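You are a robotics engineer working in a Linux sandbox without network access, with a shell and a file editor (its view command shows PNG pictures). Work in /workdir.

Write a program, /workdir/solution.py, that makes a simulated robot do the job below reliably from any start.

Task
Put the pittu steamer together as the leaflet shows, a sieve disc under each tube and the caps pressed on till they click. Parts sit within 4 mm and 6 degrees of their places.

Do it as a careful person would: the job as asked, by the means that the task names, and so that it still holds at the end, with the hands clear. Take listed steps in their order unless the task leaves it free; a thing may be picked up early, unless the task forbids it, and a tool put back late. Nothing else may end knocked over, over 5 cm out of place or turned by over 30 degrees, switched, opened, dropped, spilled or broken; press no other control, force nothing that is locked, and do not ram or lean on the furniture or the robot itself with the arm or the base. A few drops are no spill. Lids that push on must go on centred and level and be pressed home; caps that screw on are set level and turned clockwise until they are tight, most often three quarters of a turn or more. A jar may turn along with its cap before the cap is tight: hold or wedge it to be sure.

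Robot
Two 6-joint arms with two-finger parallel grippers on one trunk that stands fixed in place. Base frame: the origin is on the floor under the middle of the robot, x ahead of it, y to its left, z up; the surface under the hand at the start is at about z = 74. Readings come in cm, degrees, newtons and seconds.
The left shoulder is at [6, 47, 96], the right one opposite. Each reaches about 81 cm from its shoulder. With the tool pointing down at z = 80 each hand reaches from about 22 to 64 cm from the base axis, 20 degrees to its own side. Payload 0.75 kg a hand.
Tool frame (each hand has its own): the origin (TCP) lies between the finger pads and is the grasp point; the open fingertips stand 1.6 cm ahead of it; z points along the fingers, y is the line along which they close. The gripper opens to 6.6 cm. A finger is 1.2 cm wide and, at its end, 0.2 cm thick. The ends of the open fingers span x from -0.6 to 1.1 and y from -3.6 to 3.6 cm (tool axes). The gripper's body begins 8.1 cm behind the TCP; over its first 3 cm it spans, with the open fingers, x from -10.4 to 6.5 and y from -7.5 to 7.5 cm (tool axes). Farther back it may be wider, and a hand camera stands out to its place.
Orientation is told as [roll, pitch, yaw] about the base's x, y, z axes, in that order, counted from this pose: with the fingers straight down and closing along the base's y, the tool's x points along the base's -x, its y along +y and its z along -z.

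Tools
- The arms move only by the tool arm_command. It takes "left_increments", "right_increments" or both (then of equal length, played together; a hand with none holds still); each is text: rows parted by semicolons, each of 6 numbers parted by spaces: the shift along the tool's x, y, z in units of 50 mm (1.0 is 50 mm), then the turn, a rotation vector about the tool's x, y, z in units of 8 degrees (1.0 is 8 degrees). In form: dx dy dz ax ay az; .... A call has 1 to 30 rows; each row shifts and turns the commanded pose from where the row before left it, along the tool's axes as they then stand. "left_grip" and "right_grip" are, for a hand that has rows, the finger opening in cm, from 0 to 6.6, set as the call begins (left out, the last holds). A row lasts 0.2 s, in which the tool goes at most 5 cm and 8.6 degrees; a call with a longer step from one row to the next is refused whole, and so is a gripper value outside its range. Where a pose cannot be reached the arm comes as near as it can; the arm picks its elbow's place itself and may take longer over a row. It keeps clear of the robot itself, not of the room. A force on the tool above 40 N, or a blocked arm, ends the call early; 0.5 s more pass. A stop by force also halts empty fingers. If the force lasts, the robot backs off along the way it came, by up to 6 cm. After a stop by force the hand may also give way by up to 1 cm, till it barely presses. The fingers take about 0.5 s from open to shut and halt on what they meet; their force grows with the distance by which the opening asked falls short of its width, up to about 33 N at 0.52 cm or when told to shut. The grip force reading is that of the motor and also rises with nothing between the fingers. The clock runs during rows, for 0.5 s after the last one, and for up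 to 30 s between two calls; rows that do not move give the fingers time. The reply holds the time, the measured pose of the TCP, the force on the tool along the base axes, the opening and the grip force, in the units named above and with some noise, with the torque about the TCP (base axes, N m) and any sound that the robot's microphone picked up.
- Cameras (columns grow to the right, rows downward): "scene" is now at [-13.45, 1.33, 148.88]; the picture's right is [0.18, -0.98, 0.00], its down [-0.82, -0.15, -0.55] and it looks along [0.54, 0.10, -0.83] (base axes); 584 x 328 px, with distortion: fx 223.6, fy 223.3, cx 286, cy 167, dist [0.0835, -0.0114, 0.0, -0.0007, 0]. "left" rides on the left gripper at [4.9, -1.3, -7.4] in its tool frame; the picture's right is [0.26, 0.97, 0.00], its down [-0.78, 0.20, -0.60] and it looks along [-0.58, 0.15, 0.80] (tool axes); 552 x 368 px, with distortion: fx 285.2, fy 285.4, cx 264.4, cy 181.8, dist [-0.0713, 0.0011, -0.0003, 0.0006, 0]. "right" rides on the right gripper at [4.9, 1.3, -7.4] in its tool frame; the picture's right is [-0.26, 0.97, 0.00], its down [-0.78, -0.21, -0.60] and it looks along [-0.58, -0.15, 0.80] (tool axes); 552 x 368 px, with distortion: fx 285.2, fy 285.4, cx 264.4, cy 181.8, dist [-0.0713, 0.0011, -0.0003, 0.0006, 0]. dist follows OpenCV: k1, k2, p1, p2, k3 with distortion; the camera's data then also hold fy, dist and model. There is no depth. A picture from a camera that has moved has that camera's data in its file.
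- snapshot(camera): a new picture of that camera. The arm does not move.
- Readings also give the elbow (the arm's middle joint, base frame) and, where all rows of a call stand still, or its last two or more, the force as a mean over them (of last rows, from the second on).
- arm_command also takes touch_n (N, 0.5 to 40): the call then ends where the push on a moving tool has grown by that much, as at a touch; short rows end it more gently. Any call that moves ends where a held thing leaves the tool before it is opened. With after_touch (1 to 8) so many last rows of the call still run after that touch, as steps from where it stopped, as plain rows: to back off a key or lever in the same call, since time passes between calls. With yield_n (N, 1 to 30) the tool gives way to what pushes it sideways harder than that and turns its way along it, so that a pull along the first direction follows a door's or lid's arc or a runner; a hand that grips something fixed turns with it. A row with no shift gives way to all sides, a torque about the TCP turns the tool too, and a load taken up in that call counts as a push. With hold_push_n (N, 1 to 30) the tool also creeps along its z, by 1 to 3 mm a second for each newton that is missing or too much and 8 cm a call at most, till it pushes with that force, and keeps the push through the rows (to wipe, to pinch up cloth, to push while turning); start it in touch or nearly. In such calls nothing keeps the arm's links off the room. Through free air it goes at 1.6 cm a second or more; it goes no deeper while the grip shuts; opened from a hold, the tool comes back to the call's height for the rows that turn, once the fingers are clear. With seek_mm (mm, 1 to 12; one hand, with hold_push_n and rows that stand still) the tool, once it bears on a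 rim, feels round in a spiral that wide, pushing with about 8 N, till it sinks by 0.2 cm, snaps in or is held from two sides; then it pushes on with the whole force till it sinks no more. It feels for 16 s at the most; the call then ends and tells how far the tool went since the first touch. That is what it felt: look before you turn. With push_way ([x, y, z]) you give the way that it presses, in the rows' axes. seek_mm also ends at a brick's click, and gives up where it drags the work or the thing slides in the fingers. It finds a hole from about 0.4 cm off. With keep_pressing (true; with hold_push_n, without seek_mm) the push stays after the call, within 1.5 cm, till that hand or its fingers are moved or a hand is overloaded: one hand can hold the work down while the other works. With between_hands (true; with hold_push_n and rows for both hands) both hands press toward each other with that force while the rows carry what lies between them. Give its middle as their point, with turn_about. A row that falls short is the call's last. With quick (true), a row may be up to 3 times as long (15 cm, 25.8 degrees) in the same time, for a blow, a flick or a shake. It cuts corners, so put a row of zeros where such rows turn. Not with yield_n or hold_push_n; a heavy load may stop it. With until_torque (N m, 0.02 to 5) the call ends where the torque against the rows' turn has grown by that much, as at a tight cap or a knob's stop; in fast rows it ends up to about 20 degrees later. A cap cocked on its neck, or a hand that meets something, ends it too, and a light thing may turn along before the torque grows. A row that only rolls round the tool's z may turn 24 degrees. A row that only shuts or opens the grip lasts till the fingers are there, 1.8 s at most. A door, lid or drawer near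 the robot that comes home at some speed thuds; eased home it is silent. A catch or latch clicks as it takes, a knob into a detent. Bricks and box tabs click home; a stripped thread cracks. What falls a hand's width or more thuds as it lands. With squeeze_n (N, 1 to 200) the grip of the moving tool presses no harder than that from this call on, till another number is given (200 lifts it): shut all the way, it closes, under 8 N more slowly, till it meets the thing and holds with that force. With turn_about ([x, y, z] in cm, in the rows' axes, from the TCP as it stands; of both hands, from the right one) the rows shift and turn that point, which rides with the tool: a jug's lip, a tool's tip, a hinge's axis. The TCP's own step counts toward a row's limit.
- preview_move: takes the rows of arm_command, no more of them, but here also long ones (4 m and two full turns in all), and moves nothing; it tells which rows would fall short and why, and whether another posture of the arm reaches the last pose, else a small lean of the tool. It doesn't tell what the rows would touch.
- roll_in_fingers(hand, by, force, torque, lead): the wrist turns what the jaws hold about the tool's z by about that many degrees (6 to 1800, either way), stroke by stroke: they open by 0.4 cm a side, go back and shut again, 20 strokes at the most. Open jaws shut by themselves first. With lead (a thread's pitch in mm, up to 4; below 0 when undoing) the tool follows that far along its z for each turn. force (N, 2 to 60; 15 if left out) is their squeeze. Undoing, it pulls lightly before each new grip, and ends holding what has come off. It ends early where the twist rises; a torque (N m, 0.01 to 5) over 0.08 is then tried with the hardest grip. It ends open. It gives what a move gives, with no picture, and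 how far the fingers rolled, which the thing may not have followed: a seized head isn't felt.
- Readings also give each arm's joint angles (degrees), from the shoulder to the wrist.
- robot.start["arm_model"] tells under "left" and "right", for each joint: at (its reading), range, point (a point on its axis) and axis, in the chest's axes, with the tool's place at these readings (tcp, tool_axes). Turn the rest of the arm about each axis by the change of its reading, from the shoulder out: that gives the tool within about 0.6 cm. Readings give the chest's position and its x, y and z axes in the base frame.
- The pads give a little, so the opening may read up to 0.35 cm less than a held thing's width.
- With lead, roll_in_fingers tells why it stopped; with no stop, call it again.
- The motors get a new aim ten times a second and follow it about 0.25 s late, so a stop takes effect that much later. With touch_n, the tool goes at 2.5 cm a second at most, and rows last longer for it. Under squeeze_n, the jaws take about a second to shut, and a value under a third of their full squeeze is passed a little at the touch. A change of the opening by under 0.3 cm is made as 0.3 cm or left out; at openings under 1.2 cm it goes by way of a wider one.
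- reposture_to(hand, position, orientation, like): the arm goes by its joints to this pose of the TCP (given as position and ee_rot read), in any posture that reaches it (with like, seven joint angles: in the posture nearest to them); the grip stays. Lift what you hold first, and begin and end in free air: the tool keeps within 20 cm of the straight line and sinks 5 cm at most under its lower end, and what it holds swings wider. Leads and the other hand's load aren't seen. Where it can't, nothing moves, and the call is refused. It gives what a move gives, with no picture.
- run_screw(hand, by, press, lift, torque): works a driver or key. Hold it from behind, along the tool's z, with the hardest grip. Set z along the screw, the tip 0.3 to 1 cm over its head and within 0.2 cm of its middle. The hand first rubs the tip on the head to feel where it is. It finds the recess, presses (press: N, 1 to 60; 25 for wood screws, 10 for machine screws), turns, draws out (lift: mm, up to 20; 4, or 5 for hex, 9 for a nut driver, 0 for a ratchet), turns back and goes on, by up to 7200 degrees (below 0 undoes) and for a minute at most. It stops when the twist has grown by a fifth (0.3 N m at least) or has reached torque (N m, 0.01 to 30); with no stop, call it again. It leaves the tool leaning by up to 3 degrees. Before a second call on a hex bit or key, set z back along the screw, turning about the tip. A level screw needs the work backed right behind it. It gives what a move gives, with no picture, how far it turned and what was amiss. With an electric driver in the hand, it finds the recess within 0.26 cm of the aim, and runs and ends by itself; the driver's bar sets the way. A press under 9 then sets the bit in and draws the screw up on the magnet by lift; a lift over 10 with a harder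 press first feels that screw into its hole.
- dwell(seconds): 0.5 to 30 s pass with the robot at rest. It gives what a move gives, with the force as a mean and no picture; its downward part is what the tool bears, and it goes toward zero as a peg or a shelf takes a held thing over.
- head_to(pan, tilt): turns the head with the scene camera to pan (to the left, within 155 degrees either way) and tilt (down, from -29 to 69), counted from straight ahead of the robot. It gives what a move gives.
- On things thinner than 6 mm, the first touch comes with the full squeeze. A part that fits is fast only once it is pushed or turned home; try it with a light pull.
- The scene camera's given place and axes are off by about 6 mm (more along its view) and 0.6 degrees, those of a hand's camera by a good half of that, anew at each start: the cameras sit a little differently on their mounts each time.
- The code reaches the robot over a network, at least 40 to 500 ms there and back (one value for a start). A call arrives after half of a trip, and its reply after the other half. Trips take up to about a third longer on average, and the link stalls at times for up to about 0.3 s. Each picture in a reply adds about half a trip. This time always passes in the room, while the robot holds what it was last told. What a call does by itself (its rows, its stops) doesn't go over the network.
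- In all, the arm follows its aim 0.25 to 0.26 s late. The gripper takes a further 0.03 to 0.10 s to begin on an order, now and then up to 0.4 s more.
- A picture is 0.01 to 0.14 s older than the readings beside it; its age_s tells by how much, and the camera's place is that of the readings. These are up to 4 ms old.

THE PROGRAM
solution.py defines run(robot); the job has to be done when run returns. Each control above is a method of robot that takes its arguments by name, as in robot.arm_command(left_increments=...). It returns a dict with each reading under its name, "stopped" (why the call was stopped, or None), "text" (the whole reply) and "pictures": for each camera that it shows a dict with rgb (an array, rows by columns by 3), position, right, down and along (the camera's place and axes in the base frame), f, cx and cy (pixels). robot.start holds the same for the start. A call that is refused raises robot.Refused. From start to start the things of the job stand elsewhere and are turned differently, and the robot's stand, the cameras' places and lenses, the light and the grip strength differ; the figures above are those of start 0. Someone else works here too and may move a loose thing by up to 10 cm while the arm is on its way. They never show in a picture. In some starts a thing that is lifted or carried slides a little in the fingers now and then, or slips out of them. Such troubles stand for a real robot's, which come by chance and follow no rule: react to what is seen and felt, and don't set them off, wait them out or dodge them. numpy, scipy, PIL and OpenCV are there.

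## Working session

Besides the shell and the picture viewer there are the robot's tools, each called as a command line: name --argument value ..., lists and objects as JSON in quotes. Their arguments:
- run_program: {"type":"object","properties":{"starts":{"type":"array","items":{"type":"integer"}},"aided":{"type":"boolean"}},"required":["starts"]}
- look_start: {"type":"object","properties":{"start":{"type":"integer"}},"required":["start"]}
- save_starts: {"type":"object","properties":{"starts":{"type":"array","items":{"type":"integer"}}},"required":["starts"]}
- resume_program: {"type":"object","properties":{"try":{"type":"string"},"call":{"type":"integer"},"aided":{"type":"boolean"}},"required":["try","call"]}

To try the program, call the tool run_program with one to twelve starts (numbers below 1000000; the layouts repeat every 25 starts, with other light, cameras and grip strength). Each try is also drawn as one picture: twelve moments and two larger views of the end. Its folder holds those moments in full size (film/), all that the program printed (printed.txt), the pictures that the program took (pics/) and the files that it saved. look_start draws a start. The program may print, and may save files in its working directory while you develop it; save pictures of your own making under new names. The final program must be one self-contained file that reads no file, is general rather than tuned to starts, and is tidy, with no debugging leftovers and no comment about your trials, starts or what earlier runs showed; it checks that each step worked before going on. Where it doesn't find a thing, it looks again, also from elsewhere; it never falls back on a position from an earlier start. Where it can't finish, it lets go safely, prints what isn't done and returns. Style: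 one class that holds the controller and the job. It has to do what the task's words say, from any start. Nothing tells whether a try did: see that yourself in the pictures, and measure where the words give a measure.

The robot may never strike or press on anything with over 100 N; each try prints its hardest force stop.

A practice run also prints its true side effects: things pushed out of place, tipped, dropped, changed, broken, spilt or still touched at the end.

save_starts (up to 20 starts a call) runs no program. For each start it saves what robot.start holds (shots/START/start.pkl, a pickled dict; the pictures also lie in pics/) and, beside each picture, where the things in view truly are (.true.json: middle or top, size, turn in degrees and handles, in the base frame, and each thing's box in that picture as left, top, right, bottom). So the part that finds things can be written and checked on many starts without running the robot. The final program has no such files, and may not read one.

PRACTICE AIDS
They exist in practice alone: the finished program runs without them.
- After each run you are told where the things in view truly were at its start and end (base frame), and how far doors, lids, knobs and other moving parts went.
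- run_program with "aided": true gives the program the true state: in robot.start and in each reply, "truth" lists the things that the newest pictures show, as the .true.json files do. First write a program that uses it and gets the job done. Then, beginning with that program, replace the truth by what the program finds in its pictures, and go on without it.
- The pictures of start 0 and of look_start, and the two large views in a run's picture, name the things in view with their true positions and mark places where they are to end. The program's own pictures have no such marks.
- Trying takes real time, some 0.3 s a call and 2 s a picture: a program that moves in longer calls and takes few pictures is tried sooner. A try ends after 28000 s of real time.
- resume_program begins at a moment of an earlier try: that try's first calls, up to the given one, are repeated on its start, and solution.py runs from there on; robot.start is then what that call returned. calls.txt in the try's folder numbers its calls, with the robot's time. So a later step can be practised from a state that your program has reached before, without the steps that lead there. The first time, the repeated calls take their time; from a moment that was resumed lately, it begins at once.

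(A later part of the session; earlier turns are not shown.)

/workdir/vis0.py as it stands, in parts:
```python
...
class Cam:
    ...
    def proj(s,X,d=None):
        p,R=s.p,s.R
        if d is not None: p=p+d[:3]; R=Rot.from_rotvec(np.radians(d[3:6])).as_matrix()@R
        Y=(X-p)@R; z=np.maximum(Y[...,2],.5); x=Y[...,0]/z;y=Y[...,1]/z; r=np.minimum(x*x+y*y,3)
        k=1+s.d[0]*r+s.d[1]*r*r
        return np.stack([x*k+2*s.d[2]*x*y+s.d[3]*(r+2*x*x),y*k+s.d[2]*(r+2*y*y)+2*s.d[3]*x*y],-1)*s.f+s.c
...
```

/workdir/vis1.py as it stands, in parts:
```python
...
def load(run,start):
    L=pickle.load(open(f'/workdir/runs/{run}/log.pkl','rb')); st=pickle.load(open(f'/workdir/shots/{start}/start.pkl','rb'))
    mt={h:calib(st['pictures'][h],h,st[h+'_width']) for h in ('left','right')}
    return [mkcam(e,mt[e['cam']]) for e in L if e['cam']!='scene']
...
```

```bash
cd /workdir; cat vis0.py; cat vis1.py; cat mont.py
```

```text
import numpy as np, cv2, pickle
from scipy.spatial.transform import Rotation as Rot
from scipy.ndimage import map_coordinates
class Cam:
    def __init__(s,p):
        s.p=np.array(p['position'],float); M=np.array([p['right'],p['down'],p['along']],float).T
        u,_,v=np.linalg.svd(M); s.R=u@v
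        s.f=np.array([p['f'],p['fy']]); s.c=np.array([p['cx'],p['cy']]); s.d=np.array(p['dist'],float); s.rgb=p['rgb']
    def proj(s,X,d=None):
        p,R=s.p,s.R
        if d is not None: p=p+d[:3]; R=Rot.from_rotvec(np.radians(d[3:6])).as_matrix()@R
        Y=(X-p)@R; z=np.maximum(Y[...,2],.5); x=Y[...,0]/z;y=Y[...,1]/z; r=np.minimum(x*x+y*y,3)
        k=1+s.d[0]*r+s.d[1]*r*r
        return np.stack([x*k+2*s.d[2]*x*y+s.d[3]*(r+2*x*x),y*k+s.d[2]*(r+2*y*y)+2*s.d[3]*x*y],-1)*s.f+s.c
D=dict(dR=2.35,dT=.15,dr=.5,dH=2.4, cR=2.85,cS=1.5,cr=.7,cK=2.3,cH=3.4, tR=2.4,tr=2.2,tH=12.5,tW=2.65,t0=2.8,t1=9.7,
 vR=1.1,v0=1.4,v1=2.2, lR=8.8,lZ=1.0,lD=5.3,sR=2.8,sr=2.55,sZ=2.9,hr=.6,hZ=1.0,pr=.8,pZ=4.7,nr=.28,nZ=6.,oR=8.5,orr=8.3,oZ=8.8,lA=0.)
def feats(name,D):
    g=type('o',(),D)
    if name=='sieve disc': return [('c',0,0,g.dT,g.dR,'all'),('w',0,0,g.dT+.3,g.dH-.3,g.dr),('c',0,0,g.dH,g.dr,'far')]
    if name=='tube cap': return [('c',0,0,g.cS,g.cR,'all'),('c',0,0,g.cK,g.cr,'near'),('c',0,0,g.cH,g.cr,'far'),('w',0,0,g.cK,g.cH-.2,g.cr),('c',0,0,0,g.cR,'near')]
    if name=='pittu tube': return [('c',0,0,g.tH,g.tR,'all'),('c',0,0,g.tH,g.tr,'all'),('w',0,0,g.t1+.3,g.tH,g.tR),('w',0,0,g.t0,g.t1,g.tW),('c',0,0,g.t1,g.tR,'near'),('c',0,0,g.t0,g.tW,'near'),('c',0,0,0,g.tR,'near')]
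    if name=='valve weight': return [('c',0,0,g.v0,g.vR,'near'),('c',0,0,g.v1,g.vR,'far'),('w',0,0,g.v0,g.v1,g.vR)]
    if name=='steamer pot': return [('c',0,0,g.oZ,g.oR,'all'),('c',0,0,g.oZ,g.orr,'all')]
    if name=='steamer lid':
        o=[('c',0,0,g.lZ,g.lR,'all'),('c',0,0,g.lZ,g.pr,'near'),('c',0,0,g.pZ,g.pr,'far'),('w',0,0,g.lZ,g.pZ-.2,g.pr),('w',0,0,g.pZ,g.nZ-.2,g.nr)]
        for k in range(3):
            a=np.radians(g.lA+120*k);x,y=g.lD*np.cos(a),g.lD*np.sin(a)
            o+=[('c',x,y,g.sZ,g.sR,'all'),('c',x,y,g.sZ,g.sr,'all'),('c',x,y,g.hZ,g.hr,'all')]
        return o
    return []
def pts(th,D,eye,n=40):
    c=np.array([th['centre'][0],th['centre'][1],th['foot_top_z'][0]]); a=np.radians(th['yaw']); out=[]
    for f in feats(th['name'],D):
        o=c+[f[1]*np.cos(a)-f[2]*np.sin(a),f[1]*np.sin(a)+f[2]*np.cos(a),0]
        e=eye-o; b=np.arctan2(e[1],e[0]); r=f[4] if f[0]=='c' else f[5]
        w=np.arccos(min(1,r/np.hypot(e[0],e[1])))
        if f[0]=='c':
            t={'all':np.linspace(0,2*np.pi,n),'near':np.linspace(-w,w,n//2),'far':np.linspace(w,2*np.pi-w,n//2)}[f[5]]+b
            out.append(o+np.c_[r*np.cos(t),r*np.sin(t),np.full(len(t),f[3])])
        else:
            for t in (b-w,b+w): out.append(o+np.c_[np.full(6,r*np.cos(t)),np.full(6,r*np.sin(t)),np.linspace(f[3],f[4],6)])
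    return out
def overlay(cam,things,D,d=None,s=3):
    im=cv2.resize(np.ascontiguousarray(cam.rgb[...,::-1]),None,fx=s,fy=s,interpolation=cv2.INTER_CUBIC)
    for th in things:
        for P in pts(th,D,cam.p+(0 if d is None else d[:3])):
            if ((P-cam.p)@cam.R[:,2]).min()<3: continue
            u=cam.proj(P,d)
            cv2.polylines(im,[np.int32(((u+.5)*s-.5)*16)],False,(0,255,0),1,cv2.LINE_AA,4)
    return im
R0=np.diag([-1.,1,-1])
def rpy(r,p,y): return Rot.from_euler('xyz',[r,p,y],degrees=True).as_matrix()@R0
def finger_pts(w,s):
    P=[]
    for z,x0,x1,y0,y1 in ((1.6,-.6,.6,0,.2),(-3.5,-2.2,2.4,.1,2.3),(-6.,-3.,3.2,.2,2.6)):
        P+=[(x,s*(w/2+y),z) for x in (x0,x1) for y in (y0,y1)]
    return np.array(P)
def finger_mask(cam,tp,tR,w,grow=8):
    m=np.zeros(cam.rgb.shape[:2],np.uint8)
    for s in (-1,1):
        P=finger_pts(w,s); P=np.vstack([P[:4]*(1-t)+P[4:8]*t for t in np.linspace(0,1,6)]+[P[8:]])
        u=cam.proj(P@tR.T+tp)
        cv2.fillConvexPoly(m,cv2.convexHull(np.int32(np.clip(u,-2000,2000))),1)
    return cv2.dilate(m,cv2.getStructuringElement(cv2.MORPH_ELLIPSE,(2*grow+1,)*2))
from vis0 import Cam,rpy,R0
import numpy as np, cv2, pickle
from scipy.spatial.transform import Rotation as Rot
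from scipy.ndimage import map_coordinates
from scipy.optimize import least_squares
def mount(h):
    g=1 if h=='left' else -1
    a=np.array([-.5765,.1525*g,.8027]); r=np.array([.2557*g,.9668,0]); a/=np.linalg.norm(a); r-=a*(a@r); r/=np.linalg.norm(r)
    return np.array([4.85,-1.27*g,-7.42]),np.c_[r,np.cross(a,r),a]
def flines(w):
    P=[]
    for s in (-1,1):
        a=np.array([-.143,0,1.516]);b=np.array([.826,0,1.516]);c=np.array([.826,.226,1.516]); t=np.linspace(.3,4,16)[:,None]
        for p in (a+t*[-.352,.095,-1],a+np.linspace(.2,.8,8)[:,None]*(b-a),c+t*.8*[.201,.433,-1]): P.append((p+[0,w/2,0])*[1,s,1])
    return P
def ftn(c,w,d):
    U=[c.proj(p,d) for p in flines(w)];M=[]
    for u in U:
        t=np.gradient(u,axis=0); M.append(np.c_[t[:,1],-t[:,0]]/np.linalg.norm(t,axis=1)[:,None])
    for k in (0,3):
        mid=(U[k][5]+U[k+2][5])/2
        for j in range(k,k+3):
            if np.sum((U[j]-mid)*M[j])<0: M[j]=-M[j]
    return np.vstack(U),np.vstack(M)
def meas(g,u,n,W,sg=None,ch=None,near=0):
    o=np.arange(-W-1.5,W+1.51,.5); X=u[:,None]+o[None,:,None]*n[:,None]
    if ch is None: v=map_coordinates(g,[X[...,1],X[...,0]],order=1,mode='nearest')
    else: v=map_coordinates(g,[np.repeat(ch[:,None],len(o),1),X[...,1],X[...,0]],order=1,mode='nearest')
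    e=v[:,4:]-v[:,:-4]; o=o[2:-2]
    if sg is not None: e=np.where(sg[:,None]==0,abs(e),-sg[:,None]*e)
    pk=np.zeros_like(e); pk[:,1:-1]=np.where((e[:,1:-1]>=e[:,2:])&(e[:,1:-1]>e[:,:-2]),e[:,1:-1],0)
    k=np.clip((np.sqrt(np.maximum(pk,0))*np.exp(-near*(o/W)**2)).argmax(1),1,len(o)-2); i=np.arange(len(u)); a,b,c=e[i,k-1],e[i,k],e[i,k+1]
    return u+n*(o[k]+.5*np.clip(.5*(a-c)/np.minimum(a-2*b+c,-1e-9),-1,1))[:,None],np.maximum(pk[i,k],0)
def calib(pic,h,w):
    c=Cam(pic); c.p,c.R=mount(h); g=np.log(cv2.GaussianBlur(c.rgb.max(2).astype(np.float32),(0,0),.7)+30); d=np.zeros(6)
    for W in [40,30,20,12,8,5,3,2,2]:
        u,n=ftn(c,w,d); m,q=meas(g,u,n,W); q=np.clip(q/.25,0,1)
        d=least_squares(lambda d:np.r_[((ftn(c,w,d)[0]-m)*n).sum(1)*q,d[:3]/.3,d[3:]/.1],d,loss='soft_l1',f_scale=max(.5,W/6)).x
    return c.p+d[:3],Rot.from_rotvec(np.radians(d[3:])).as_matrix()@c.R
def fmask(pic,mt,w,grow=4):
    c=Cam(pic); c.p,c.R=mt; m=np.zeros(c.rgb.shape[:2],np.uint8)
    for s in (-1,1):
        P=np.array([(x,s*(w/2+y),1.55-t) for t in np.linspace(0,7,12) for x in (-.15-.352*t,.83+.21*t) for y in (.09*t,.23+.44*min(t,5.5))])
        cv2.fillConvexPoly(m,cv2.convexHull(np.int32(np.clip(c.proj(P),-2000,2000))),1)
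    return cv2.dilate(m,cv2.getStructuringElement(cv2.MORPH_ELLIPSE,(2*grow+1,)*2))
def chans(rgb):
    f=cv2.GaussianBlur(rgb.astype(np.float32),(0,0),.7); R,G,B=f[...,0],f[...,1],f[...,2]
    return np.array([np.sqrt((G+2*B)/3)/8,(R-B)/(R+B+30)*2,(R-G)/(R+G+30)*2])
D=dict(dR=2.35,dT=.15,dr=.5,dH=2.4,dq=.15, cR=2.7,cS=1.4,cr=.7,cK=2.2,cH=3.4,cq=.25,cB=2.7, tR=2.4,tr=2.2,tH=12.5,tW=2.62,t0=2.8,t1=9.7,tV=2.5,tX=2.6,
 vR=1.1,v0=1.4,v1=2.3,vq=.4, lR=8.8,lZ=1.0,lD=5.3,sR=2.8,sr=2.55,sZ=2.9,hr=.6,hZ=1.0,pr=.8,pZ=4.7,pq=.2,p0=1.,nr=.28,nZ=6.,oR=8.5,orr=8.3,oZ=8.8,lA=-20.)
def model(name,D):
    g=type('o',(),D)
    # ring: (tag,cx,cy,z,r,round,arc,sign,chan) wall: (tag,cx,cy,(z0,z1),r,0,'wall',sign,chan)
    if name=='sieve disc':
        return [('d.out',0,0,g.dT,g.dR,0,'all',1,0),('d.stem',0,0,(g.dT+.2,g.dH-.3),g.dr,0,'wall',0,0),('d.top',0,0,g.dH,g.dr,g.dq,'far',0,0)],[(0,0,0,g.dH,g.dr,0)]
    if name=='tube cap':
        return [('c.edge',0,0,g.cS,g.cR,0,'all',1,0),('c.kfoot',0,0,g.cK,g.cr,0,'near',-1,0),('c.ktop',0,0,g.cH,g.cr,g.cq,'far',-1,0),('c.kside',0,0,(g.cK,g.cH-.25),g.cr,0,'wall',-1,0),('c.foot',0,0,0,g.cB,0,'near',0,0),('c.side',0,0,(.1,g.cS-.1),g.cB,0,'wall',0,0)],[(0,0,0,g.cS,g.cR,0),(0,0,0,g.cS+.4,2.,0),(0,0,0,g.cS+.7,1.2,0),(0,0,0,g.cH-.1,g.cr,0)]
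    if name=='pittu tube':
        return [('t.out',0,0,g.tH,g.tR,0,'all',1,0),('t.in',0,0,g.tH,g.tr,0,'all',-1,0),('t.side',0,0,(g.t1+.4,g.tH-.2),g.tR,0,'wall',0,0),('t.rope',0,0,(g.t0+.2,g.t1-.2),g.tW,0,'wall',1,1),('t.rtop',0,0,g.t1,g.tV,0,'near',-1,1),('t.rbot',0,0,g.t0,g.tX,0,'near',1,1),('t.foot',0,0,0,g.tR,0,'near',0,0),('t.low',0,0,(.2,g.t0-.4),g.tR,0,'wall',0,0)],[(0,0,0,g.tH,g.tR,g.tr),(0,0,g.t0+.1,g.t1-.15,g.tW,g.tr)]
    if name=='valve weight':
        return [('v.low',0,0,g.v0,g.vR,0,'near',1,2),('v.top',0,0,g.v1,g.vR,g.vq,'far',1,2),('v.side',0,0,(g.v0,g.v1-g.vq),g.vR,0,'wall',1,2)],[(0,0,0,2.1,g.vR,0)]
    if name=='steamer pot':
        return [('o.out',0,0,g.oZ,g.oR,0,'all',1,0),('o.in',0,0,g.oZ,g.orr,0,'all',-1,0)],[(0,0,0,g.oZ,g.oR,g.orr),(0,0,1,7,9.2,g.orr)]
    if name=='steamer lid':
        o=[('l.out',0,0,g.lZ,g.lR,0,'all',1,0),('l.pfoot',0,0,g.p0,g.pr,0,'near',-1,0),('l.ptop',0,0,g.pZ,g.pr,g.pq,'far',-1,0),('l.pside',0,0,(g.p0,g.pZ-.2),g.pr,0,'wall',-1,0),('l.pin',0,0,(g.pZ+.1,g.nZ-.3),g.nr,0,'wall',0,0),('l.ptip',0,0,g.nZ,g.nr,g.nr*.9,'far',0,0)]
        S=[(0,0,0,g.pZ-.1,g.pr,0),(0,0,0,g.nZ-.1,g.nr,0)]
        for k in range(3):
            a=np.radians(g.lA+120*k);x,y=g.lD*np.cos(a),g.lD*np.sin(a)
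            o+=[('l.sout',x,y,g.sZ,g.sR,0,'all',1,0),('l.sin',x,y,g.sZ,g.sr,0,'all',-1,0),('l.hole',x,y,g.hZ,g.hr,0,'all',-1,0),('l.sfoot',x,y,g.p0,g.sR,0,'near',0,0)]
            S.append((x,y,0,g.sZ,g.sR,g.sr))
        return o,S
    return [],[]
def blocked(P,eye,S,eps=.06):
    out=np.zeros(len(P),bool); V=eye-P; vz=np.where(abs(V[:,2])<1e-6,1e-6,V[:,2]); vv=np.maximum((V[:,:2]**2).sum(1),1e-9)
    for x,y,z0,z1,ro,ri in S:
        a,b=(z0+eps-P[:,2])/vz,(z1-eps-P[:,2])/vz; t0=np.clip(np.minimum(a,b),0,1); t1=np.clip(np.maximum(a,b),0,1)
        Q=P[:,:2]-[x,y]; tm=np.clip(-(Q*V[:,:2]).sum(1)/vv,t0,t1)
        d=lambda t:np.hypot(*(Q+t[:,None]*V[:,:2]).T)
        out|=(t1>t0)&(d(tm)<ro-eps)&(np.maximum(d(t0),d(t1))>(ri+eps if ri else -1))
    return out
def world(things,D,eye,cnt=None,step=4.):
    Ps=[];Ns=[];Ts=[];tags=[];sg=[];ch=[];SS=[];cn=[];own=[];k=0
    for it,th in enumerate(things):
        F,S=model(th['name'],D); c=np.array([th['centre'][0],th['centre'][1],th['foot_top_z'][0]]); a=np.radians(th['yaw']); ca,sa=np.cos(a),np.sin(a)
        SS+=[(c[0]+x*ca-y*sa,c[1]+x*sa+y*ca,c[2]+z0,c[2]+z1,ro,ri) for x,y,z0,z1,ro,ri in S]
        for tag,x,y,z,r,q,arc,s,h in F:
            o=c+[x*ca-y*sa,x*sa+y*ca,0]; e=eye-o; b=np.arctan2(e[1],e[0]); w=np.arccos(min(1,r/np.hypot(e[0],e[1]))); px=285/np.linalg.norm(e)
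            if arc=='wall':
                n=cnt[k] if cnt else int(np.clip((z[1]-z[0])*px/step*np.hypot(e[0],e[1])/np.linalg.norm(e),1,12)); t=np.repeat([b-w,b+w],n); zz=np.tile(z[0]+(z[1]-z[0])*(np.arange(n)+.5)/n,2)
                N=np.c_[np.cos(t),np.sin(t),0*t]; P=o+r*N+np.outer(zz,[0,0,1]); T=np.tile([0,0,1.],(len(t),1))
            else:
                lo,hi={'all':(0,2*np.pi),'near':(-w,w),'far':(w,2*np.pi-w)}[arc]
                n=cnt[k] if cnt else int(np.clip((hi-lo)*r*px/step,3,90)); t=b+lo+(hi-lo)*(np.arange(n)+.5)/n
                N=np.c_[np.cos(t),np.sin(t),0*t]; T=np.c_[-np.sin(t),np.cos(t),0*t]; P=o+(r-q)*N+[0,0,z-q]
                if arc!='all':
                    M=np.cross(T,eye-P); M/=np.linalg.norm(M,axis=1)[:,None]; M*=np.sign((M*(N+[0,0,1 if arc=='far' else -1])).sum(1))[:,None]; N=M; P=P+q*M
            k+=1;cn.append(n);Ps.append(P);Ns.append(N);Ts.append(T);tags+=[tag]*len(P);sg+=[s]*len(P);ch+=[h]*len(P);own+=[it]*len(P)
    return dict(P=np.vstack(Ps),N=np.vstack(Ns),T=np.vstack(Ts),tag=np.array(tags),sg=np.array(sg),ch=np.array(ch),S=SS,cnt=cn,own=np.array(own))
def view(c,Wd,d):
    P=Wd['P']; u=c.proj(P,d); t=c.proj(P+.01*Wd['T'],d)-u; n=np.c_[t[:,1],-t[:,0]]/np.maximum(np.linalg.norm(t,axis=1),1e-9)[:,None]
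    n*=np.sign(((c.proj(P+.01*Wd['N'],d)-u)*n).sum(1))[:,None]
    H,W=c.rgb.shape[:2]; ok=(u[:,0]>3)&(u[:,0]<W-4)&(u[:,1]>3)&(u[:,1]<H-4)&((P-c.p)@c.R[:,2]>3)
    ok[ok]&=c.mask[np.int32(u[ok,1]),np.int32(u[ok,0])]==0
    ok[ok]&=~blocked(P[ok],c.p+d[:3],Wd['S'])
    return u,n,ok
def mkcam(e,mt):
    h=e['cam']; c=Cam(e['pic']); p0,R_0=mount(h); tR=c.R@R_0.T; tp=c.p-tR@p0
    c.tp,c.tR=tp,tR; c.p=tp+tR@mt[0]; c.R=tR@mt[1]; c.mask=fmask(e['pic'],mt,e['read'][h+'_width']); c.g=chans(c.rgb)
    c.things=[t for t in e['snap']['truth'] if model(t['name'],D)[0]]; c.name=e['name']; c.h=h; c.q=np.array(e['read'][h+'_joint angles']); c.e=e
    return c
def coarse(c,D,centre=None):
    Wd=world(c.things,D,c.p,step=7); u,n,ok=view(c,Wd,np.zeros(6))
    vis=~blocked(Wd['P'],c.p,Wd['S'])&(abs(u-[276,184])<[330,240]).all(1)&(Wd['sg']!=0)&((Wd['P']-c.p)@c.R[:,2]>3)
    P,n,sg,ch=Wd['P'][vis],n[vis],Wd['sg'][vis],Wd['ch'][vis]
    if len(P)<10: return np.zeros(6)
    gs=np.array([cv2.GaussianBlur(g,(0,0),1.5) for g in c.g]); gy,gx=np.gradient(gs,axis=(1,2)); m=np.hypot(gx,gy)+.02; keep=c.mask==0
    gx=np.array([cv2.GaussianBlur(g,(0,0),1.5) for g in gx/m*keep]); gy=np.array([cv2.GaussianBlur(g,(0,0),1.5) for g in gy/m*keep])
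    for g in (gx,gy): g[:,0]=g[:,-1]=0; g[:,:,0]=g[:,:,-1]=0
    rng=np.random.default_rng(0); wrist=c.tp-20*c.tR[:,2]
    def mk(x):
        Rr=Rot.from_rotvec(np.radians(x[3:])).as_matrix(); return np.r_[wrist+Rr@(c.p-wrist)+x[:3]-c.p,x[3:]]
    def sc(x):
        u=np.int32(np.clip(c.proj(P,mk(x))+.5,0,[551,367])); return -(sg*(gx[ch,u[:,1],u[:,0]]*n[:,0]+gy[ch,u[:,1],u[:,0]]*n[:,1])).sum()
    s0=np.array([.4,.4,.4,2.5,2.5,2.5]); X=rng.normal(size=(2500,6))*s0
    for it in range(7):
        S=np.array([sc(x) for x in X]); b=X[np.argsort(-S)[:20]]
        X=np.vstack([b,np.repeat(b,20,0)+rng.normal(size=(400,6))*s0*.35*.75**it])
    return mk(X[0])
def associate(c,D,W):
    c.Wd=Wd=world(c.things,D,c.p+c.dd[:3]); u,n,ok=view(c,Wd,c.dd)
    c.ok=ok; c.n=n[ok]; c.m,q=meas(c.g,u[ok],c.n,W,Wd['sg'][ok],Wd['ch'][ok],near=1.); c.w=np.clip((q-.03)/.12,0,1)*np.where(Wd['sg'][ok]==0,.5,1)
def resid(c,D,d,P=None):
    if P is None: P=world(c.things,D,c.p+c.dd[:3],c.Wd['cnt'])['P']
    return ((c.proj(P[c.ok],d)-c.m)*c.n).sum(1)
def refine(c,D,Ws):
    for W in Ws:
        associate(c,D,W)
        c.dd=least_squares(lambda d:np.r_[resid(c,D,d,c.Wd['P'])*c.w,d[:3]/2,d[3:]/4],c.dd,loss='cauchy',f_scale=max(.5,W/4)).x
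def draw(c,s=3):
    im=cv2.resize(np.ascontiguousarray(c.rgb[...,::-1]),None,fx=s,fy=s,interpolation=cv2.INTER_CUBIC)
    u=c.proj(c.Wd['P'][c.ok],c.dd); r=abs(((u-c.m)*c.n).sum(1))
    for p,e,w in zip(u,r,c.w): cv2.circle(im,tuple(np.int32((p+.5)*s)),2,(0,255,0) if e<1 and w>0 else (255,0,255),-1)
    return im[::-1,::-1]
def load(run,start):
    L=pickle.load(open(f'/workdir/runs/{run}/log.pkl','rb')); st=pickle.load(open(f'/workdir/shots/{start}/start.pkl','rb'))
    mt={h:calib(st['pictures'][h],h,st[h+'_width']) for h in ('left','right')}
    return [mkcam(e,mt[e['cam']]) for e in L if e['cam']!='scene']
def bundle(C,D,keys,W):
    Js=[];rs=[]
    for c in C:
        P=c.Wd['P']; r=resid(c,D,c.dd,P); r=resid(c,D,c.dd); 
        Jc=np.array([(resid(c,D,c.dd+e*1e-4,P)-resid(c,D,c.dd,P))/1e-4 for e in np.eye(6)]).T
        Jd=np.array([(resid(c,{**D,k:D[k]+1e-4},c.dd)-r)/1e-4 for k in keys]).T
        w=c.w/np.sqrt(1+(r/max(.4,W/4))**2); Jc=Jc*w[:,None]; Jd=Jd*w[:,None]; r=r*w
        Q=np.linalg.pinv(Jc); Js.append(Jd-Jc@(Q@Jd)); rs.append(r-Jc@(Q@r))
    x=np.linalg.lstsq(np.vstack(Js+[np.eye(len(keys))*2]),np.concatenate(rs+[np.zeros(len(keys))]),rcond=None)[0]
    for k,v in zip(keys,x): D[k]-=v
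import sys,cv2,numpy as np
def mont(ims,out,cols=2,s=1.7,names=None):
    o=[]
    for k,i in enumerate(ims):
        i=cv2.resize(np.ascontiguousarray(i),(int(552*s),int(368*s)),interpolation=cv2.INTER_CUBIC)
        if names: cv2.putText(i,str(names[k]),(5,20),0,.7,(0,255,0),2)
        o.append(i)
    while len(o)%cols:o.append(np.zeros_like(o[0]))
    cv2.imwrite(out,np.vstack([np.hstack(o[r:r+cols]) for r in range(0,len(o),cols)]))
if __name__=='__main__':
    d,out,cols,s=sys.argv[1:5]
    ims=[cv2.imread(f'{d}/{n}.png') for n in sys.argv[5:]]
    ims=[i[::-1,::-1] if i.shape[0]==368 else i for i in ims]
    mont(ims,f'/workdir/tmp/{out}.png',int(cols),float(s),sys.argv[5:])
```

View /workdir/start0/pics/000_scene.png

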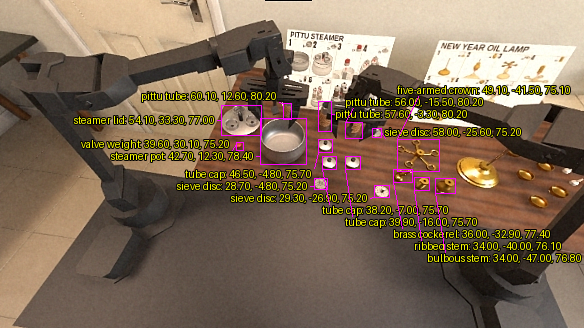

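```bash
cd /workdir; ls runs/005_start0 runs/004_start0 tmp; cat tmp/lay.py; cat tmp/c.py; python3 -c "
import pickle
C,D=pickle.load(open('tmp/C.pkl','rb')); print({k:round(v,2) for k,v in D.items()})
s=pickle.load(open('shots/3/start.pkl','rb')); print(s.keys()); print(s['arm_model']['left']); print({k:(v if k!='rgb' else v.shape) for k,v in s['pictures']['scene'].items()})
"; ls shots/3/pics; cat shots/3/pics/*scene*.true.json | head -c 3000
```

```text
runs/004_start0:
a1.png
a10.png
a2.png
a3.png
a4.png
a5.png
a6.png
a7.png
a8.png
a9.png
calls.txt
film
film.png
log.pkl
pics
printed.txt
solution.py

runs/005_start0:
calls.txt
cap1.png
cap2.png
cap3.png
disc0.png
disc1.png
disc2.png
disc3.png
film
film.png
hand1.png
hand2.png
hand3.png
l1.png
l2.png
l3.png
lid1.png
lid2.png
lid3.png
lid4.png
log.pkl
p0.png
pics
pot1.png
pot2.png
pot3.png
printed.txt
sc.png
solution.py
tube0.png
tube1.png
tube2.png
val0.png
val1.png
val2.png
x1.png
x2.png

tmp:
C.pkl
a.py
b.py
c.py
d.py
fing.py
lay.py
m0.png
m1.png
v.png
v2.png
v3.png
import json,glob,pickle
for s in range(0,28):
    T={}
    for c in ('scene','left','right'):
        try: d=json.load(open(f'shots/{s}/pics/000_{c}.true.json'))
        except Exception as e: continue
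        for t in d['things']:
            T[(t['name'],tuple(t['centre']))]=t
    out={}
    for (n,c),t in T.items():
        out.setdefault(n,[]).append((c[0],c[1]) if n!='steamer lid' else (c[0],c[1],t['yaw']))
    st=pickle.load(open(f'shots/{s}/start.pkl','rb'))
    print(s,'z',t['foot_top_z'][0],st['left_position'],st['right_position'],st['head pan, tilt'],st['pictures']['scene']['position'])
    for n in ('steamer pot','steamer lid','valve weight','sieve disc','pittu tube','tube cap','brass cockerel','five-armed crown'):
        print('    ',n,out.get(n))
import sys;sys.path.insert(0,'/workdir')
from vis1 import *
from lib0 import ik,fk,Rz,Ry,SH
np.set_printoptions(suppress=True,linewidth=200,precision=2)
C,D=pickle.load(open(sys.argv[1],'rb'))
J=[0,1,3,4,5,6]
def grav(h,q):
    # torque by potential derivative, rough masses
    def U(q):
        g=-1 if h=='left' else 1; q=np.radians(q)
        R=Rz(g*q[0])@Ry(q[1]); u=.79*(R@[2,0,20.7])[2]; p=R@[5.96,0,30]
        R=R@Ry(q[3]); u+=.32*(p+R@[0,0,10.6])[2]+.41*(p+R@[0,0,25])[2]; p=p+R@[0,0,30]
        R=R@Rz(g*q[4])@Ry(q[5]); u+=.115*(p+R@[0,0,4.7])[2]; R=R@Rz(g*q[6]); u+=.6*(p+R@[-1.5,0,9.5])[2]
        return u*.0981
    return np.array([-(U(q+np.eye(7)[j]*.01)-U(q))/np.radians(.01) for j in J])
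for h in ('left','right'):
    cs=[c for c in C if c.h==h]
    if not cs: continue
    for c in cs: c.q0=ik(h,c.tp,c.tR); c.tau=grav(h,c.q0)
    for mode in (0,1,2):
        def res(x,full=False):
            o=[]
            for c in cs:
                q=c.q0.copy(); q[J]+=x[:6]+(mode>0)*x[12:18]*c.tau+(mode>1)*x[18:24]*np.tanh(c.tau/.02)
                p,R=fk(h,q); mp=c.tR.T@(c.p-c.tp)+x[6:9]; mR=Rot.from_rotvec(np.radians(x[9:12])).as_matrix()@c.tR.T@c.R
                dR=Rot.from_rotvec(np.radians(c.dd[3:])).as_matrix()
                pt=np.array([0,0,15.]); a=p+R@(mp+mR@pt); b=c.p+c.dd[:3]+dR@c.R@pt
                o.append(np.r_[(a-b)*10,np.degrees(Rot.from_matrix(R@mR@(dR@c.R).T).as_rotvec())])
            o=np.array(o)
            return o if full else np.r_[(o*[1,1,1,3,3,3]).ravel(),x[:6]/5,x[6:9]/.08,x[9:12]/.35,x[12:18]/1,x[18:]/.5]
        x=least_squares(res,np.zeros(24),loss='soft_l1').x; o=res(x,True)
        print(h,mode,'off',x[:6],'mount',x[6:12],'flex',x[12:18],'bl',x[18:],'\n   rms mm,deg',np.sqrt((o**2).mean(0)))
    if len(sys.argv)>2:
        for c,r in zip(cs,o): print('%-6s'%c.name,c.q[J].round(0),r,c.tau)
{'dR': np.float64(2.39), 'dT': np.float64(0.21), 'dr': np.float64(0.59), 'dH': 2.4, 'dq': np.float64(0.1), 'cR': np.float64(2.73), 'cS': np.float64(1.44), 'cr': np.float64(0.75), 'cK': np.float64(2.28), 'cH': 3.4, 'cq': np.float64(0.22), 'cB': np.float64(2.75), 'tR': np.float64(2.45), 'tr': np.float64(2.18), 'tH': 12.5, 'tW': np.float64(2.58), 't0': np.float64(3.04), 't1': np.float64(9.42), 'tV': np.float64(2.37), 'tX': np.float64(2.6), 'vR': np.float64(1.1), 'v0': np.float64(1.42), 'v1': np.float64(2.4), 'vq': np.float64(0.53), 'lR': np.float64(8.81), 'lZ': np.float64(1.07), 'lD': np.float64(5.11), 'sR': np.float64(2.82), 'sr': np.float64(2.58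), 'sZ': np.float64(2.94), 'hr': np.float64(0.63), 'hZ': np.float64(1.18), 'pr': np.float64(0.86), 'pZ': np.float64(4.57), 'pq': np.float64(-0.12), 'p0': np.float64(1.19), 'nr': np.float64(0.3), 'nZ': 6.0, 'oR': np.float64(8.49), 'orr': np.float64(8.16), 'oZ': 8.8, 'lA': np.float64(-29.41)}
dict_keys(['stopped', 'text', 't', 'left_position', 'left_ee_rot', 'left_ft_force', 'left_wrist_torque', 'left_width', 'left_gripper_force', 'left_joint angles', 'left_elbow', 'right_position', 'right_ee_rot', 'right_ft_force', 'right_wrist_torque', 'right_width', 'right_gripper_force', 'right_joint angles', 'right_elbow', 'chest position', 'chest axes', 'head pan, tilt', 'pictures', 'arm_model'])
{'at': [50.38, 8.9, 0.0, 77.9, 0.09, 94.4, 50.26], 'range': [[-175.0, 175.0], [-104.0, 70.0], [0.0, 0.0], [2.0, 178.0], [-175.0, 175.0], [-105.0, 126.0], [-175.0, 175.0]], 'point': [[6.0, 47.0, -4.8], [6.0, 47.0, 0.0], [6.0, 47.0, 0.0], [12.71, 38.89, 28.72], [25.45, 23.51, 29.83], [31.81, 15.82, 30.39], [31.66, 15.98, 19.92]], 'axis': [[0.0, 0.0, -1.0], [0.7703, 0.6377, 0.0], [0.0, 0.0, 0.0], [0.7703, 0.6377, 0.0], [-0.6367, 0.7691, -0.0558], [0.7703, 0.6376, -0.0015], [0.0145, -0.0152, 0.9998]], 'slides': [False, False, False, False, False, False, False], 'tcp': [31.53, 16.12, 10.42], 'tool_axes': [[-0.9999, 0.0013, 0.0138], [0.0015, 0.9999, 0.0151], [-0.0137, 0.0152, -0.9998]]}
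{'position': array([-12.46,  -0.32, 149.06]), 'right': array([-0.0385, -0.9993,  0.    ]), 'down': array([-0.7856,  0.0303, -0.618 ]), 'along': array([ 0.6176, -0.0238, -0.7861]), 'f': 247.6, 'cx': 286.0, 'cy': 167.0, 'fy': 247.2, 'dist': array([ 0.0835, -0.0114,  0.    , -0.0007,  0.    ]), 'model': 'radial', 'age_s': 0.029, 'rgb': (328, 584, 3)}
000_left.json
000_left.png
000_left.true.json
000_right.json
000_right.png
000_right.true.json
000_scene.json
000_scene.png
000_scene.true.json
{"time_s": 0.0, "things": [{"name": "steamer pot", "centre": [46.1, 14.4, 78.4], "size": [18.6, 18.6, 8.8], "yaw": 89.0, "tilt": 0, "foot_top_z": [74.0, 82.8], "box": [215, 138, 265, 187]}, {"name": "steamer lid", "centre": [53.9, 36.6, 77.0], "size": [17.6, 17.6, 6.0], "yaw": -94.0, "tilt": 0, "foot_top_z": [74.0, 80.0], "box": [163, 138, 211, 173]}, {"name": "valve weight", "centre": [33.9, 33.4, 75.2], "size": [2.2, 2.2, 2.4], "yaw": 50.0, "tilt": 0, "foot_top_z": [74.0, 76.4], "box": [180, 194, 189, 202]}, {"name": "sieve disc", "centre": [27.7, 17.8, 75.2], "size": [4.7, 4.7, 2.4], "yaw": -125.0, "tilt": 0, "foot_top_z": [74.0, 76.4], "box": [221, 207, 236, 219]}, {"name": "pittu tube", "centre": [63.1, 18.8, 80.2], "size": [5.3, 5.3, 12.5], "yaw": -92.0, "tilt": 0, "foot_top_z": [74.0, 86.5], "box": [228, 117, 240, 141]}, {"name": "sieve disc", "centre": [53.0, -19.5, 75.2], "size": [4.7, 4.7, 2.4], "yaw": 87.0, "tilt": 0, "foot_top_z": [74.0, 76.4], "box": [321, 149, 332, 158]}, {"name": "pittu tube", "centre": [58.7, -11.5, 80.2], "size": [5.3, 5.3, 12.5], "yaw": 108.0, "tilt": 0, "foot_top_z": [74.0, 86.5], "box": [300, 127, 314, 149]}, {"name": "sieve disc", "centre": [30.9, -8.0, 75.2], "size": [4.7, 4.7, 2.4], "yaw": -124.0, "tilt": 0, "foot_top_z": [74.0, 76.4], "box": [296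, 196, 309, 208]}, {"name": "pittu tube", "centre": [67.5, -23.5, 80.2], "size": [5.3, 5.3, 12.5], "yaw": -13.0, "tilt": 0, "foot_top_z": [74.0, 86.5], "box": [326, 105, 341, 133]}, {"name": "tube cap", "centre": [46.6, -3.3, 75.7], "size": [5.7, 5.7, 3.4], "yaw": -43.0, "tilt": 0, "foot_top_z": [74.0, 77.4], "box": [280, 160, 295, 173]}, {"name": "tube cap", "centre": [61.0, 5.6, 75.7], "size": [5.7, 5.7, 3.4], "yaw": 19.0, "tilt": 0, "foot_top_z": [74.0, 77.4], "box": [259, 135, 272, 146]}, {"name": "tube cap", "centre": [27.3, -20.1, 75.7], "size": [5.7, 5.7, 3.4], "yaw": -28.0, "tilt": 0, "foot_top_z": [74.0, 77.4], "box": [331, 201, 348, 217]}, {"name": "brass cockerel", "centre": [36.0, -27.9, 77.4], "size": [4.7, 3.0, 6.8], "yaw": -90.0, "tilt": 0, "foot_top_z": [74.0, 80.8], "box": [352, 177, 366, 192]}, {"name": "ribbed stem", "centre": [34.0, -35.0, 76.1], "size": [2.7, 2.5, 4.2], "yaw": 90.0, "tilt": 0, "foot_top_z": [74.0, 78.2], "box": [373, 182, 384, 195]}, {"name": "five-armed crown", "centre": [49.1, -36.5, 75.1], "size": [15.6, 15.1, 2.2], "yaw": -90.0, "tilt": 0, "foot_top_z": [74.0, 76.2], "box": [350, 145, 390, 175]}, {"name": "bulbous stem", "centre": [34.0, -42.0, 76.8], "size": [4.4, 4.2, 5.6], "yaw": 90.0, "tilt": 0, "foot_top_z": [74.0, 79.6], "box": [392, 179, 407, 195]}]}
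```

```bash
cd /workdir; python3 mont.py runs/005_start0 v 3 1.0 cap1 cap3 disc1 lid2 lid4 pot2 tube1 val1 l2; python3 tmp/lay.py | head -120
```

```text
0 z 74.0 [26.83, 11.08, 106.87] [33.54, -10.6, 97.1] [10.4, 56.5] [-13.45   1.33 148.88]
     steamer pot [(42.7, 12.3)]
     steamer lid [(54.1, 33.3, 175.0)]
     valve weight [(39.6, 30.1)]
     sieve disc [(28.7, -4.8), (58.0, -25.6), (29.3, -26.9)]
     pittu tube [(60.1, 12.6), (57.6, -3.3), (56.0, -15.5)]
     tube cap [(46.5, -4.8), (38.2, -7.0), (39.9, -16.0)]
     brass cockerel [(36.0, -32.9)]
     five-armed crown [(49.1, -41.5)]
1 z 74.0 [36.72, 19.93, 102.56] [34.06, -9.0, 103.4] [22.1, 55.5] [-13.76   2.82 149.02]
     steamer pot [(49.0, 14.5)]
     steamer lid [(59.5, 35.8, 103.0)]
     valve weight [(34.6, 23.3)]
     sieve disc [(28.6, 12.3), (58.7, -7.1), (48.5, -2.3)]
     pittu tube [(64.7, 0.9), (58.2, -21.4), (67.2, -15.9)]
     tube cap [(64.0, 10.1), (38.3, -2.2), (37.8, -19.4)]
     brass cockerel [(41.0, -27.9)]
     five-armed crown [(54.1, -36.5)]
2 z 74.0 [32.17, 14.8, 106.46] [35.68, -21.74, 102.51] [10.5, 46.6] [-12.37   1.55 150.18]
     steamer pot [(44.2, 10.2)]
     steamer lid [(51.9, 34.6, 59.0)]
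     valve weight [(27.1, 5.7)]
     sieve disc [(39.6, -5.5), (34.9, -14.5), (30.9, -21.7)]
     pittu tube [(60.2, -3.7), (61.1, -16.8), (71.9, -24.9)]
     tube cap [(50.4, -11.1), (24.4, -6.2), (43.7, -21.6)]
     brass cockerel [(36.0, -32.9)]
     five-armed crown [(49.1, -41.5)]
3 z 74.0 [31.53, 16.15, 106.43] [34.65, -6.39, 99.89] [-2.2, 51.8] [-12.46  -0.32 149.06]
     steamer pot [(46.1, 14.4)]
     steamer lid [(53.9, 36.6, -94.0)]
     valve weight [(33.9, 33.4)]
     sieve disc [(27.7, 17.8), (53.0, -19.5), (30.9, -8.0)]
     pittu tube [(63.1, 18.8), (58.7, -11.5), (67.5, -23.5)]
     tube cap [(46.6, -3.3), (61.0, 5.6), (27.3, -20.1)]
     brass cockerel [(36.0, -27.9)]
     five-armed crown [(49.1, -36.5)]
4 z 74.0 [33.74, 10.44, 97.08] [40.74, -31.83, 106.97] [11.5, 55.7] [-13.38   1.49 148.99]
     steamer pot [(49.8, 4.9)]
     steamer lid [(58.2, 31.3, 156.0)]
     valve weight [(33.3, 2.4)]
     sieve disc [(34.0, -5.9), (69.0, -20.1), (39.7, -29.3)]
     pittu tube [(65.8, -6.3), (56.1, -23.1), (72.5, -30.6)]
     tube cap [(32.9, -18.1), (51.6, -15.4), (51.3, -33.0)]
     brass cockerel [(41.0, -37.9)]
     five-armed crown [(54.1, -46.5)]
5 z 74.0 [40.53, 43.54, 102.65] [34.65, -5.61, 96.94] [27.6, 54.1] [-13.93   3.55 149.2 ]
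     steamer pot [(43.7, 27.0)]
     steamer lid [(47.8, 48.4, -170.0)]
     valve weight [(28.5, 37.1)]
     sieve disc [(58.4, 25.0), (36.1, -6.6), (54.4, 2.0)]
     pittu tube [(28.6, 11.8), (43.4, 10.4), (62.7, -15.5)]
     tube cap [(56.0, -5.9), (45.1, 0.7), (48.4, -9.8)]
     brass cockerel [(36.0, -17.9)]
     five-armed crown [(49.1, -26.5)]
6 z 74.0 [33.56, 11.0, 100.55] [42.52, -26.23, 102.21] [0.0, 57.8] [-1.3470e+01  1.0000e-02  1.4872e+02]
     steamer pot [(44.0, 9.5)]
     steamer lid [(47.4, 36.2, 160.0)]
     valve weight [(31.6, 21.5)]
     sieve disc [(37.7, -4.7), (30.2, 13.4), (32.1, -23.8)]
     pittu tube [(60.6, 6.4), (47.7, -27.2), (25.6, -4.0)]
     tube cap [(42.0, -14.4), (61.1, -8.6), (52.0, -12.9)]
     brass cockerel [(36.0, -32.9)]
     five-armed crown [(49.1, -41.5)]
7 z 74.0 [27.04, 10.39, 105.91] [27.03, -10.36, 106.11] [13.4, 47.7] [-12.63   1.92 150.09]
     steamer pot [(42.4, 9.1)]
     steamer lid [(50.1, 30.7, -7.0)]
     valve weight [(59.4, 17.4)]
     sieve disc [(27.3, 0.7), (33.7, -15.8), (41.8, -21.2)]
     pittu tube [(59.9, 3.6), (60.1, -14.0), (72.8, -21.7)]
     tube cap [(35.4, -7.3), (48.6, -10.3), (51.3, -26.5)]
     brass cockerel [(36.0, -32.9)]
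     five-armed crown None
8 z 74.0 [37.98, 17.18, 97.12] [33.83, -9.81, 103.8] [-11.3, 58.6] [-13.71  -1.41 148.62]
     steamer pot [(44.0, 9.5)]
     steamer lid [(44.9, 30.6, 84.0)]
     valve weight [(27.4, 7.2)]
     sieve disc [(26.7, -0.9), (39.0, -10.2), (32.2, -26.5)]
     pittu tube [(61.5, -1.6), (61.0, 15.7), (64.8, -14.8)]
     tube cap [(53.9, -19.3), (50.4, -8.7), (29.2, -13.4)]
     brass cockerel [(36.0, -32.9)]
     five-armed crown None
9 z 74.0 [33.23, 12.1, 103.64] [35.07, -22.76, 105.21] [6.8, 42.8] [-12.04   1.04 150.81]
     steamer pot [(44.0, 4.5)]
     steamer lid [(53.1, 26.6, 110.0)]
     valve weight [(57.4, 7.0)]
     sieve disc [(29.1, 1.6), (53.4, -11.1), (32.8, -30.1)]
     pittu tube [(60.4, -18.8), (40.4, -11.4), (65.4, 3.7)]
     tube cap [(32.2, -18.6), (50.4, -28.2), (41.5, -28.9)]
     brass cockerel [(36.0, -37.9)]
     five-armed crown [(49.1, -46.5)]
10 z 74.0 [44.98, 28.08, 99.96] [35.0, -2.77, 96.86] [29.4, 56.8] [-14.31   3.6  148.84]
     steamer pot [(41.6, 21.6)]
     steamer lid [(56.1, 45.0, -162.0)]
     valve weight [(40.2, 36.5)]
     sieve disc [(59.3, -13.2), (29.0, -15.4), (42.8, 0.3)]
     pittu tube [(53.4, -1.6), (63.1, 7.5), (61.8, -3.7)]
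     tube cap [(61.3, 23.8), (29.7, 4.7), (46.0, -13.1)]
     brass cockerel [(36.0, -22.9)]
     five-armed crown [(49.1, -31.5)]
11 z 74.0 [27.81, 8.03, 104.63] [37.38, -18.54, 99.88] [5.1, 47.5] [-12.42   0.74 150.12]
     steamer pot [(46.5, 5.8)]
     steamer lid [(47.9, 29.5, -69.0)]
     valve weight [(33.2, 17.1)]
     sieve disc [(26.2, 7.5), (54.1, -29.8)]
     pittu tube [(62.5, -29.9), (52.4, -11.7), (60.8, -17.9)]
     tube cap [(32.0, -20.5), (41.4, -14.8), (43.5, -27.2)]
     brass cockerel [(36.0, -37.9)]
     five-armed crown [(49.1, -46.5)]
12 z 74.0 [41.62, 20.88, 97.11] [26.94, -10.48, 108.36] [-0.5, 60.5] [-1.3790e+01 -5.0000e-02  1.4836e+02]
     steamer pot [(45.8, 11.0)]
     steamer lid [(42.5, 33.7, 164.0)]
     valve weight [(28.9, 14.5)]
     sieve disc [(28.7, 1.5), (31.3, -13.5), (39.4, -14.1)]
     pittu tube [(57.6, -27.0), (63.2, 6.2), (56.2, -7.8)]
     tube cap [(39.2, -5.0), (55.4, -18.7), (41.6, -23.5)]
     brass cockerel [(36.0, -32.9)]
     five-armed crown None
13 z 74.0 [28.65, 3.64, 106.15] [44.58, -34.96, 102.1] [-4.6, 56.5] [-13.35  -0.59 148.88]
     steamer pot [(46.0, -4.4)]
     steamer lid [(62.4, 17.2, 94.0)]
```

View /workdir/tmp/v.png

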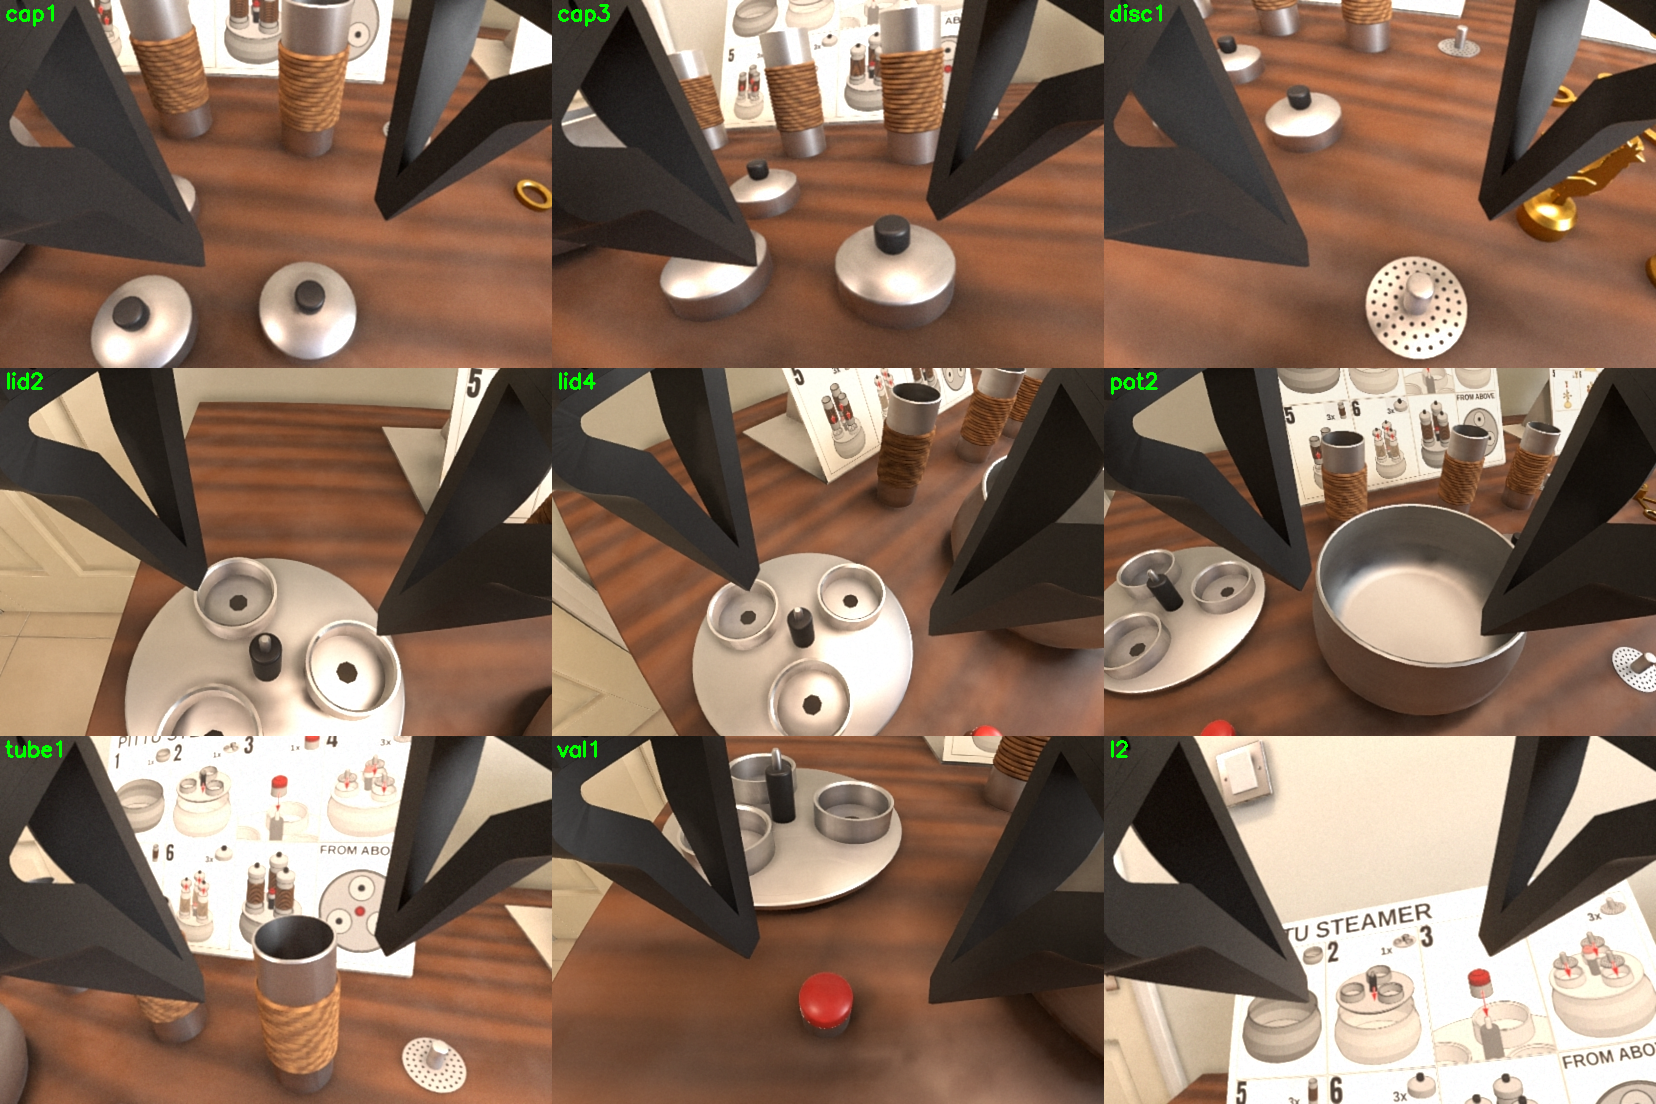

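```bash
cd /workdir; cat > tmp/e.py <<'E'
import sys;sys.path.insert(0,'/workdir')
import pickle,cv2,numpy as np,json
from vis0 import Cam
o=[]
for s in map(int,sys.argv[1:]):
    st=pickle.load(open(f'shots/{s}/start.pkl','rb')); c=Cam(st['pictures']['scene'])
    X,Y=np.meshgrid(np.arange(95,15,-.2),np.arange(65,-85,-.2),indexing='ij')
    u=c.proj(np.stack([X,Y,0*X+74],-1)).astype(np.float32)
    im=cv2.remap(c.rgb[...,::-1].copy(),u[...,0],u[...,1],cv2.INTER_CUBIC); cv2.putText(im,str(s),(5,25),0,.9,(0,255,0),2); o.append(im)
cv2.imwrite('tmp/v.png',np.vstack([np.hstack(o[i:i+2]) for i in range(0,len(o),2)]))
E
python3 tmp/e.py 1 5 13 17 22 31
python3 - <<'E'
import json,glob
seen={}
for s in range(25):
  for f in glob.glob(f'/workdir/shots/{s}/pics/*.true.json'):
    for t in json.load(open(f))['things']:
        seen.setdefault(t['name'],{})[s]=(t['centre'],t['size'])
for k,v in seen.items():
    import numpy as np
    c=np.array([a for a,b in v.values()]); print(k,len(v),list(v.values())[0][1],c.min(0),c.max(0))
E
```

```text
steamer pot 25 [18.6, 18.6, 8.8] [36.  -4.4 78.4] [49.8 27.7 78.4]
steamer lid 25 [17.6, 17.6, 6.0] [35.8 17.2 77. ] [62.4 50.2 77. ]
valve weight 25 [2.2, 2.2, 2.4] [26.2  2.4 75.2] [59.4 51.1 75.2]
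sieve disc 25 [4.7, 4.7, 2.4] [ 26.7 -30.1  75.2] [54.4  2.  75.2]
pittu tube 25 [5.3, 5.3, 12.5] [ 25.6 -30.6  80.2] [72.8  4.2 80.2]
tube cap 25 [5.7, 5.7, 3.4] [ 27.3 -34.9  75.7] [64.8  5.5 75.7]
brass cockerel 23 [4.7, 3.0, 6.8] [ 31.  -47.9  77.4] [ 41.  -17.9  77.4]
ribbed stem 23 [2.7, 2.5, 4.2] [ 29.  -55.   76.1] [ 39.  -25.   76.1]
five-armed crown 18 [15.6, 15.1, 2.2] [ 44.1 -56.5  75.1] [ 54.1 -26.5  75.1]
bulbous stem 18 [4.4, 4.2, 5.6] [ 29.  -62.   76.8] [ 39.  -32.   76.8]
leaflet 3 [42.0, 19.3, 26.5] [79.2  3.9 87.3] [80.6 19.7 87.3]
oil cup 2 [4.4, 4.4, 2.2] [ 39.2 -82.6  75.1] [ 49.6 -67.6  75.1]
lamp foot 1 [13.2, 13.2, 18.2] [ 44.  -61.   83.1] [ 44.  -61.   83.1]
```

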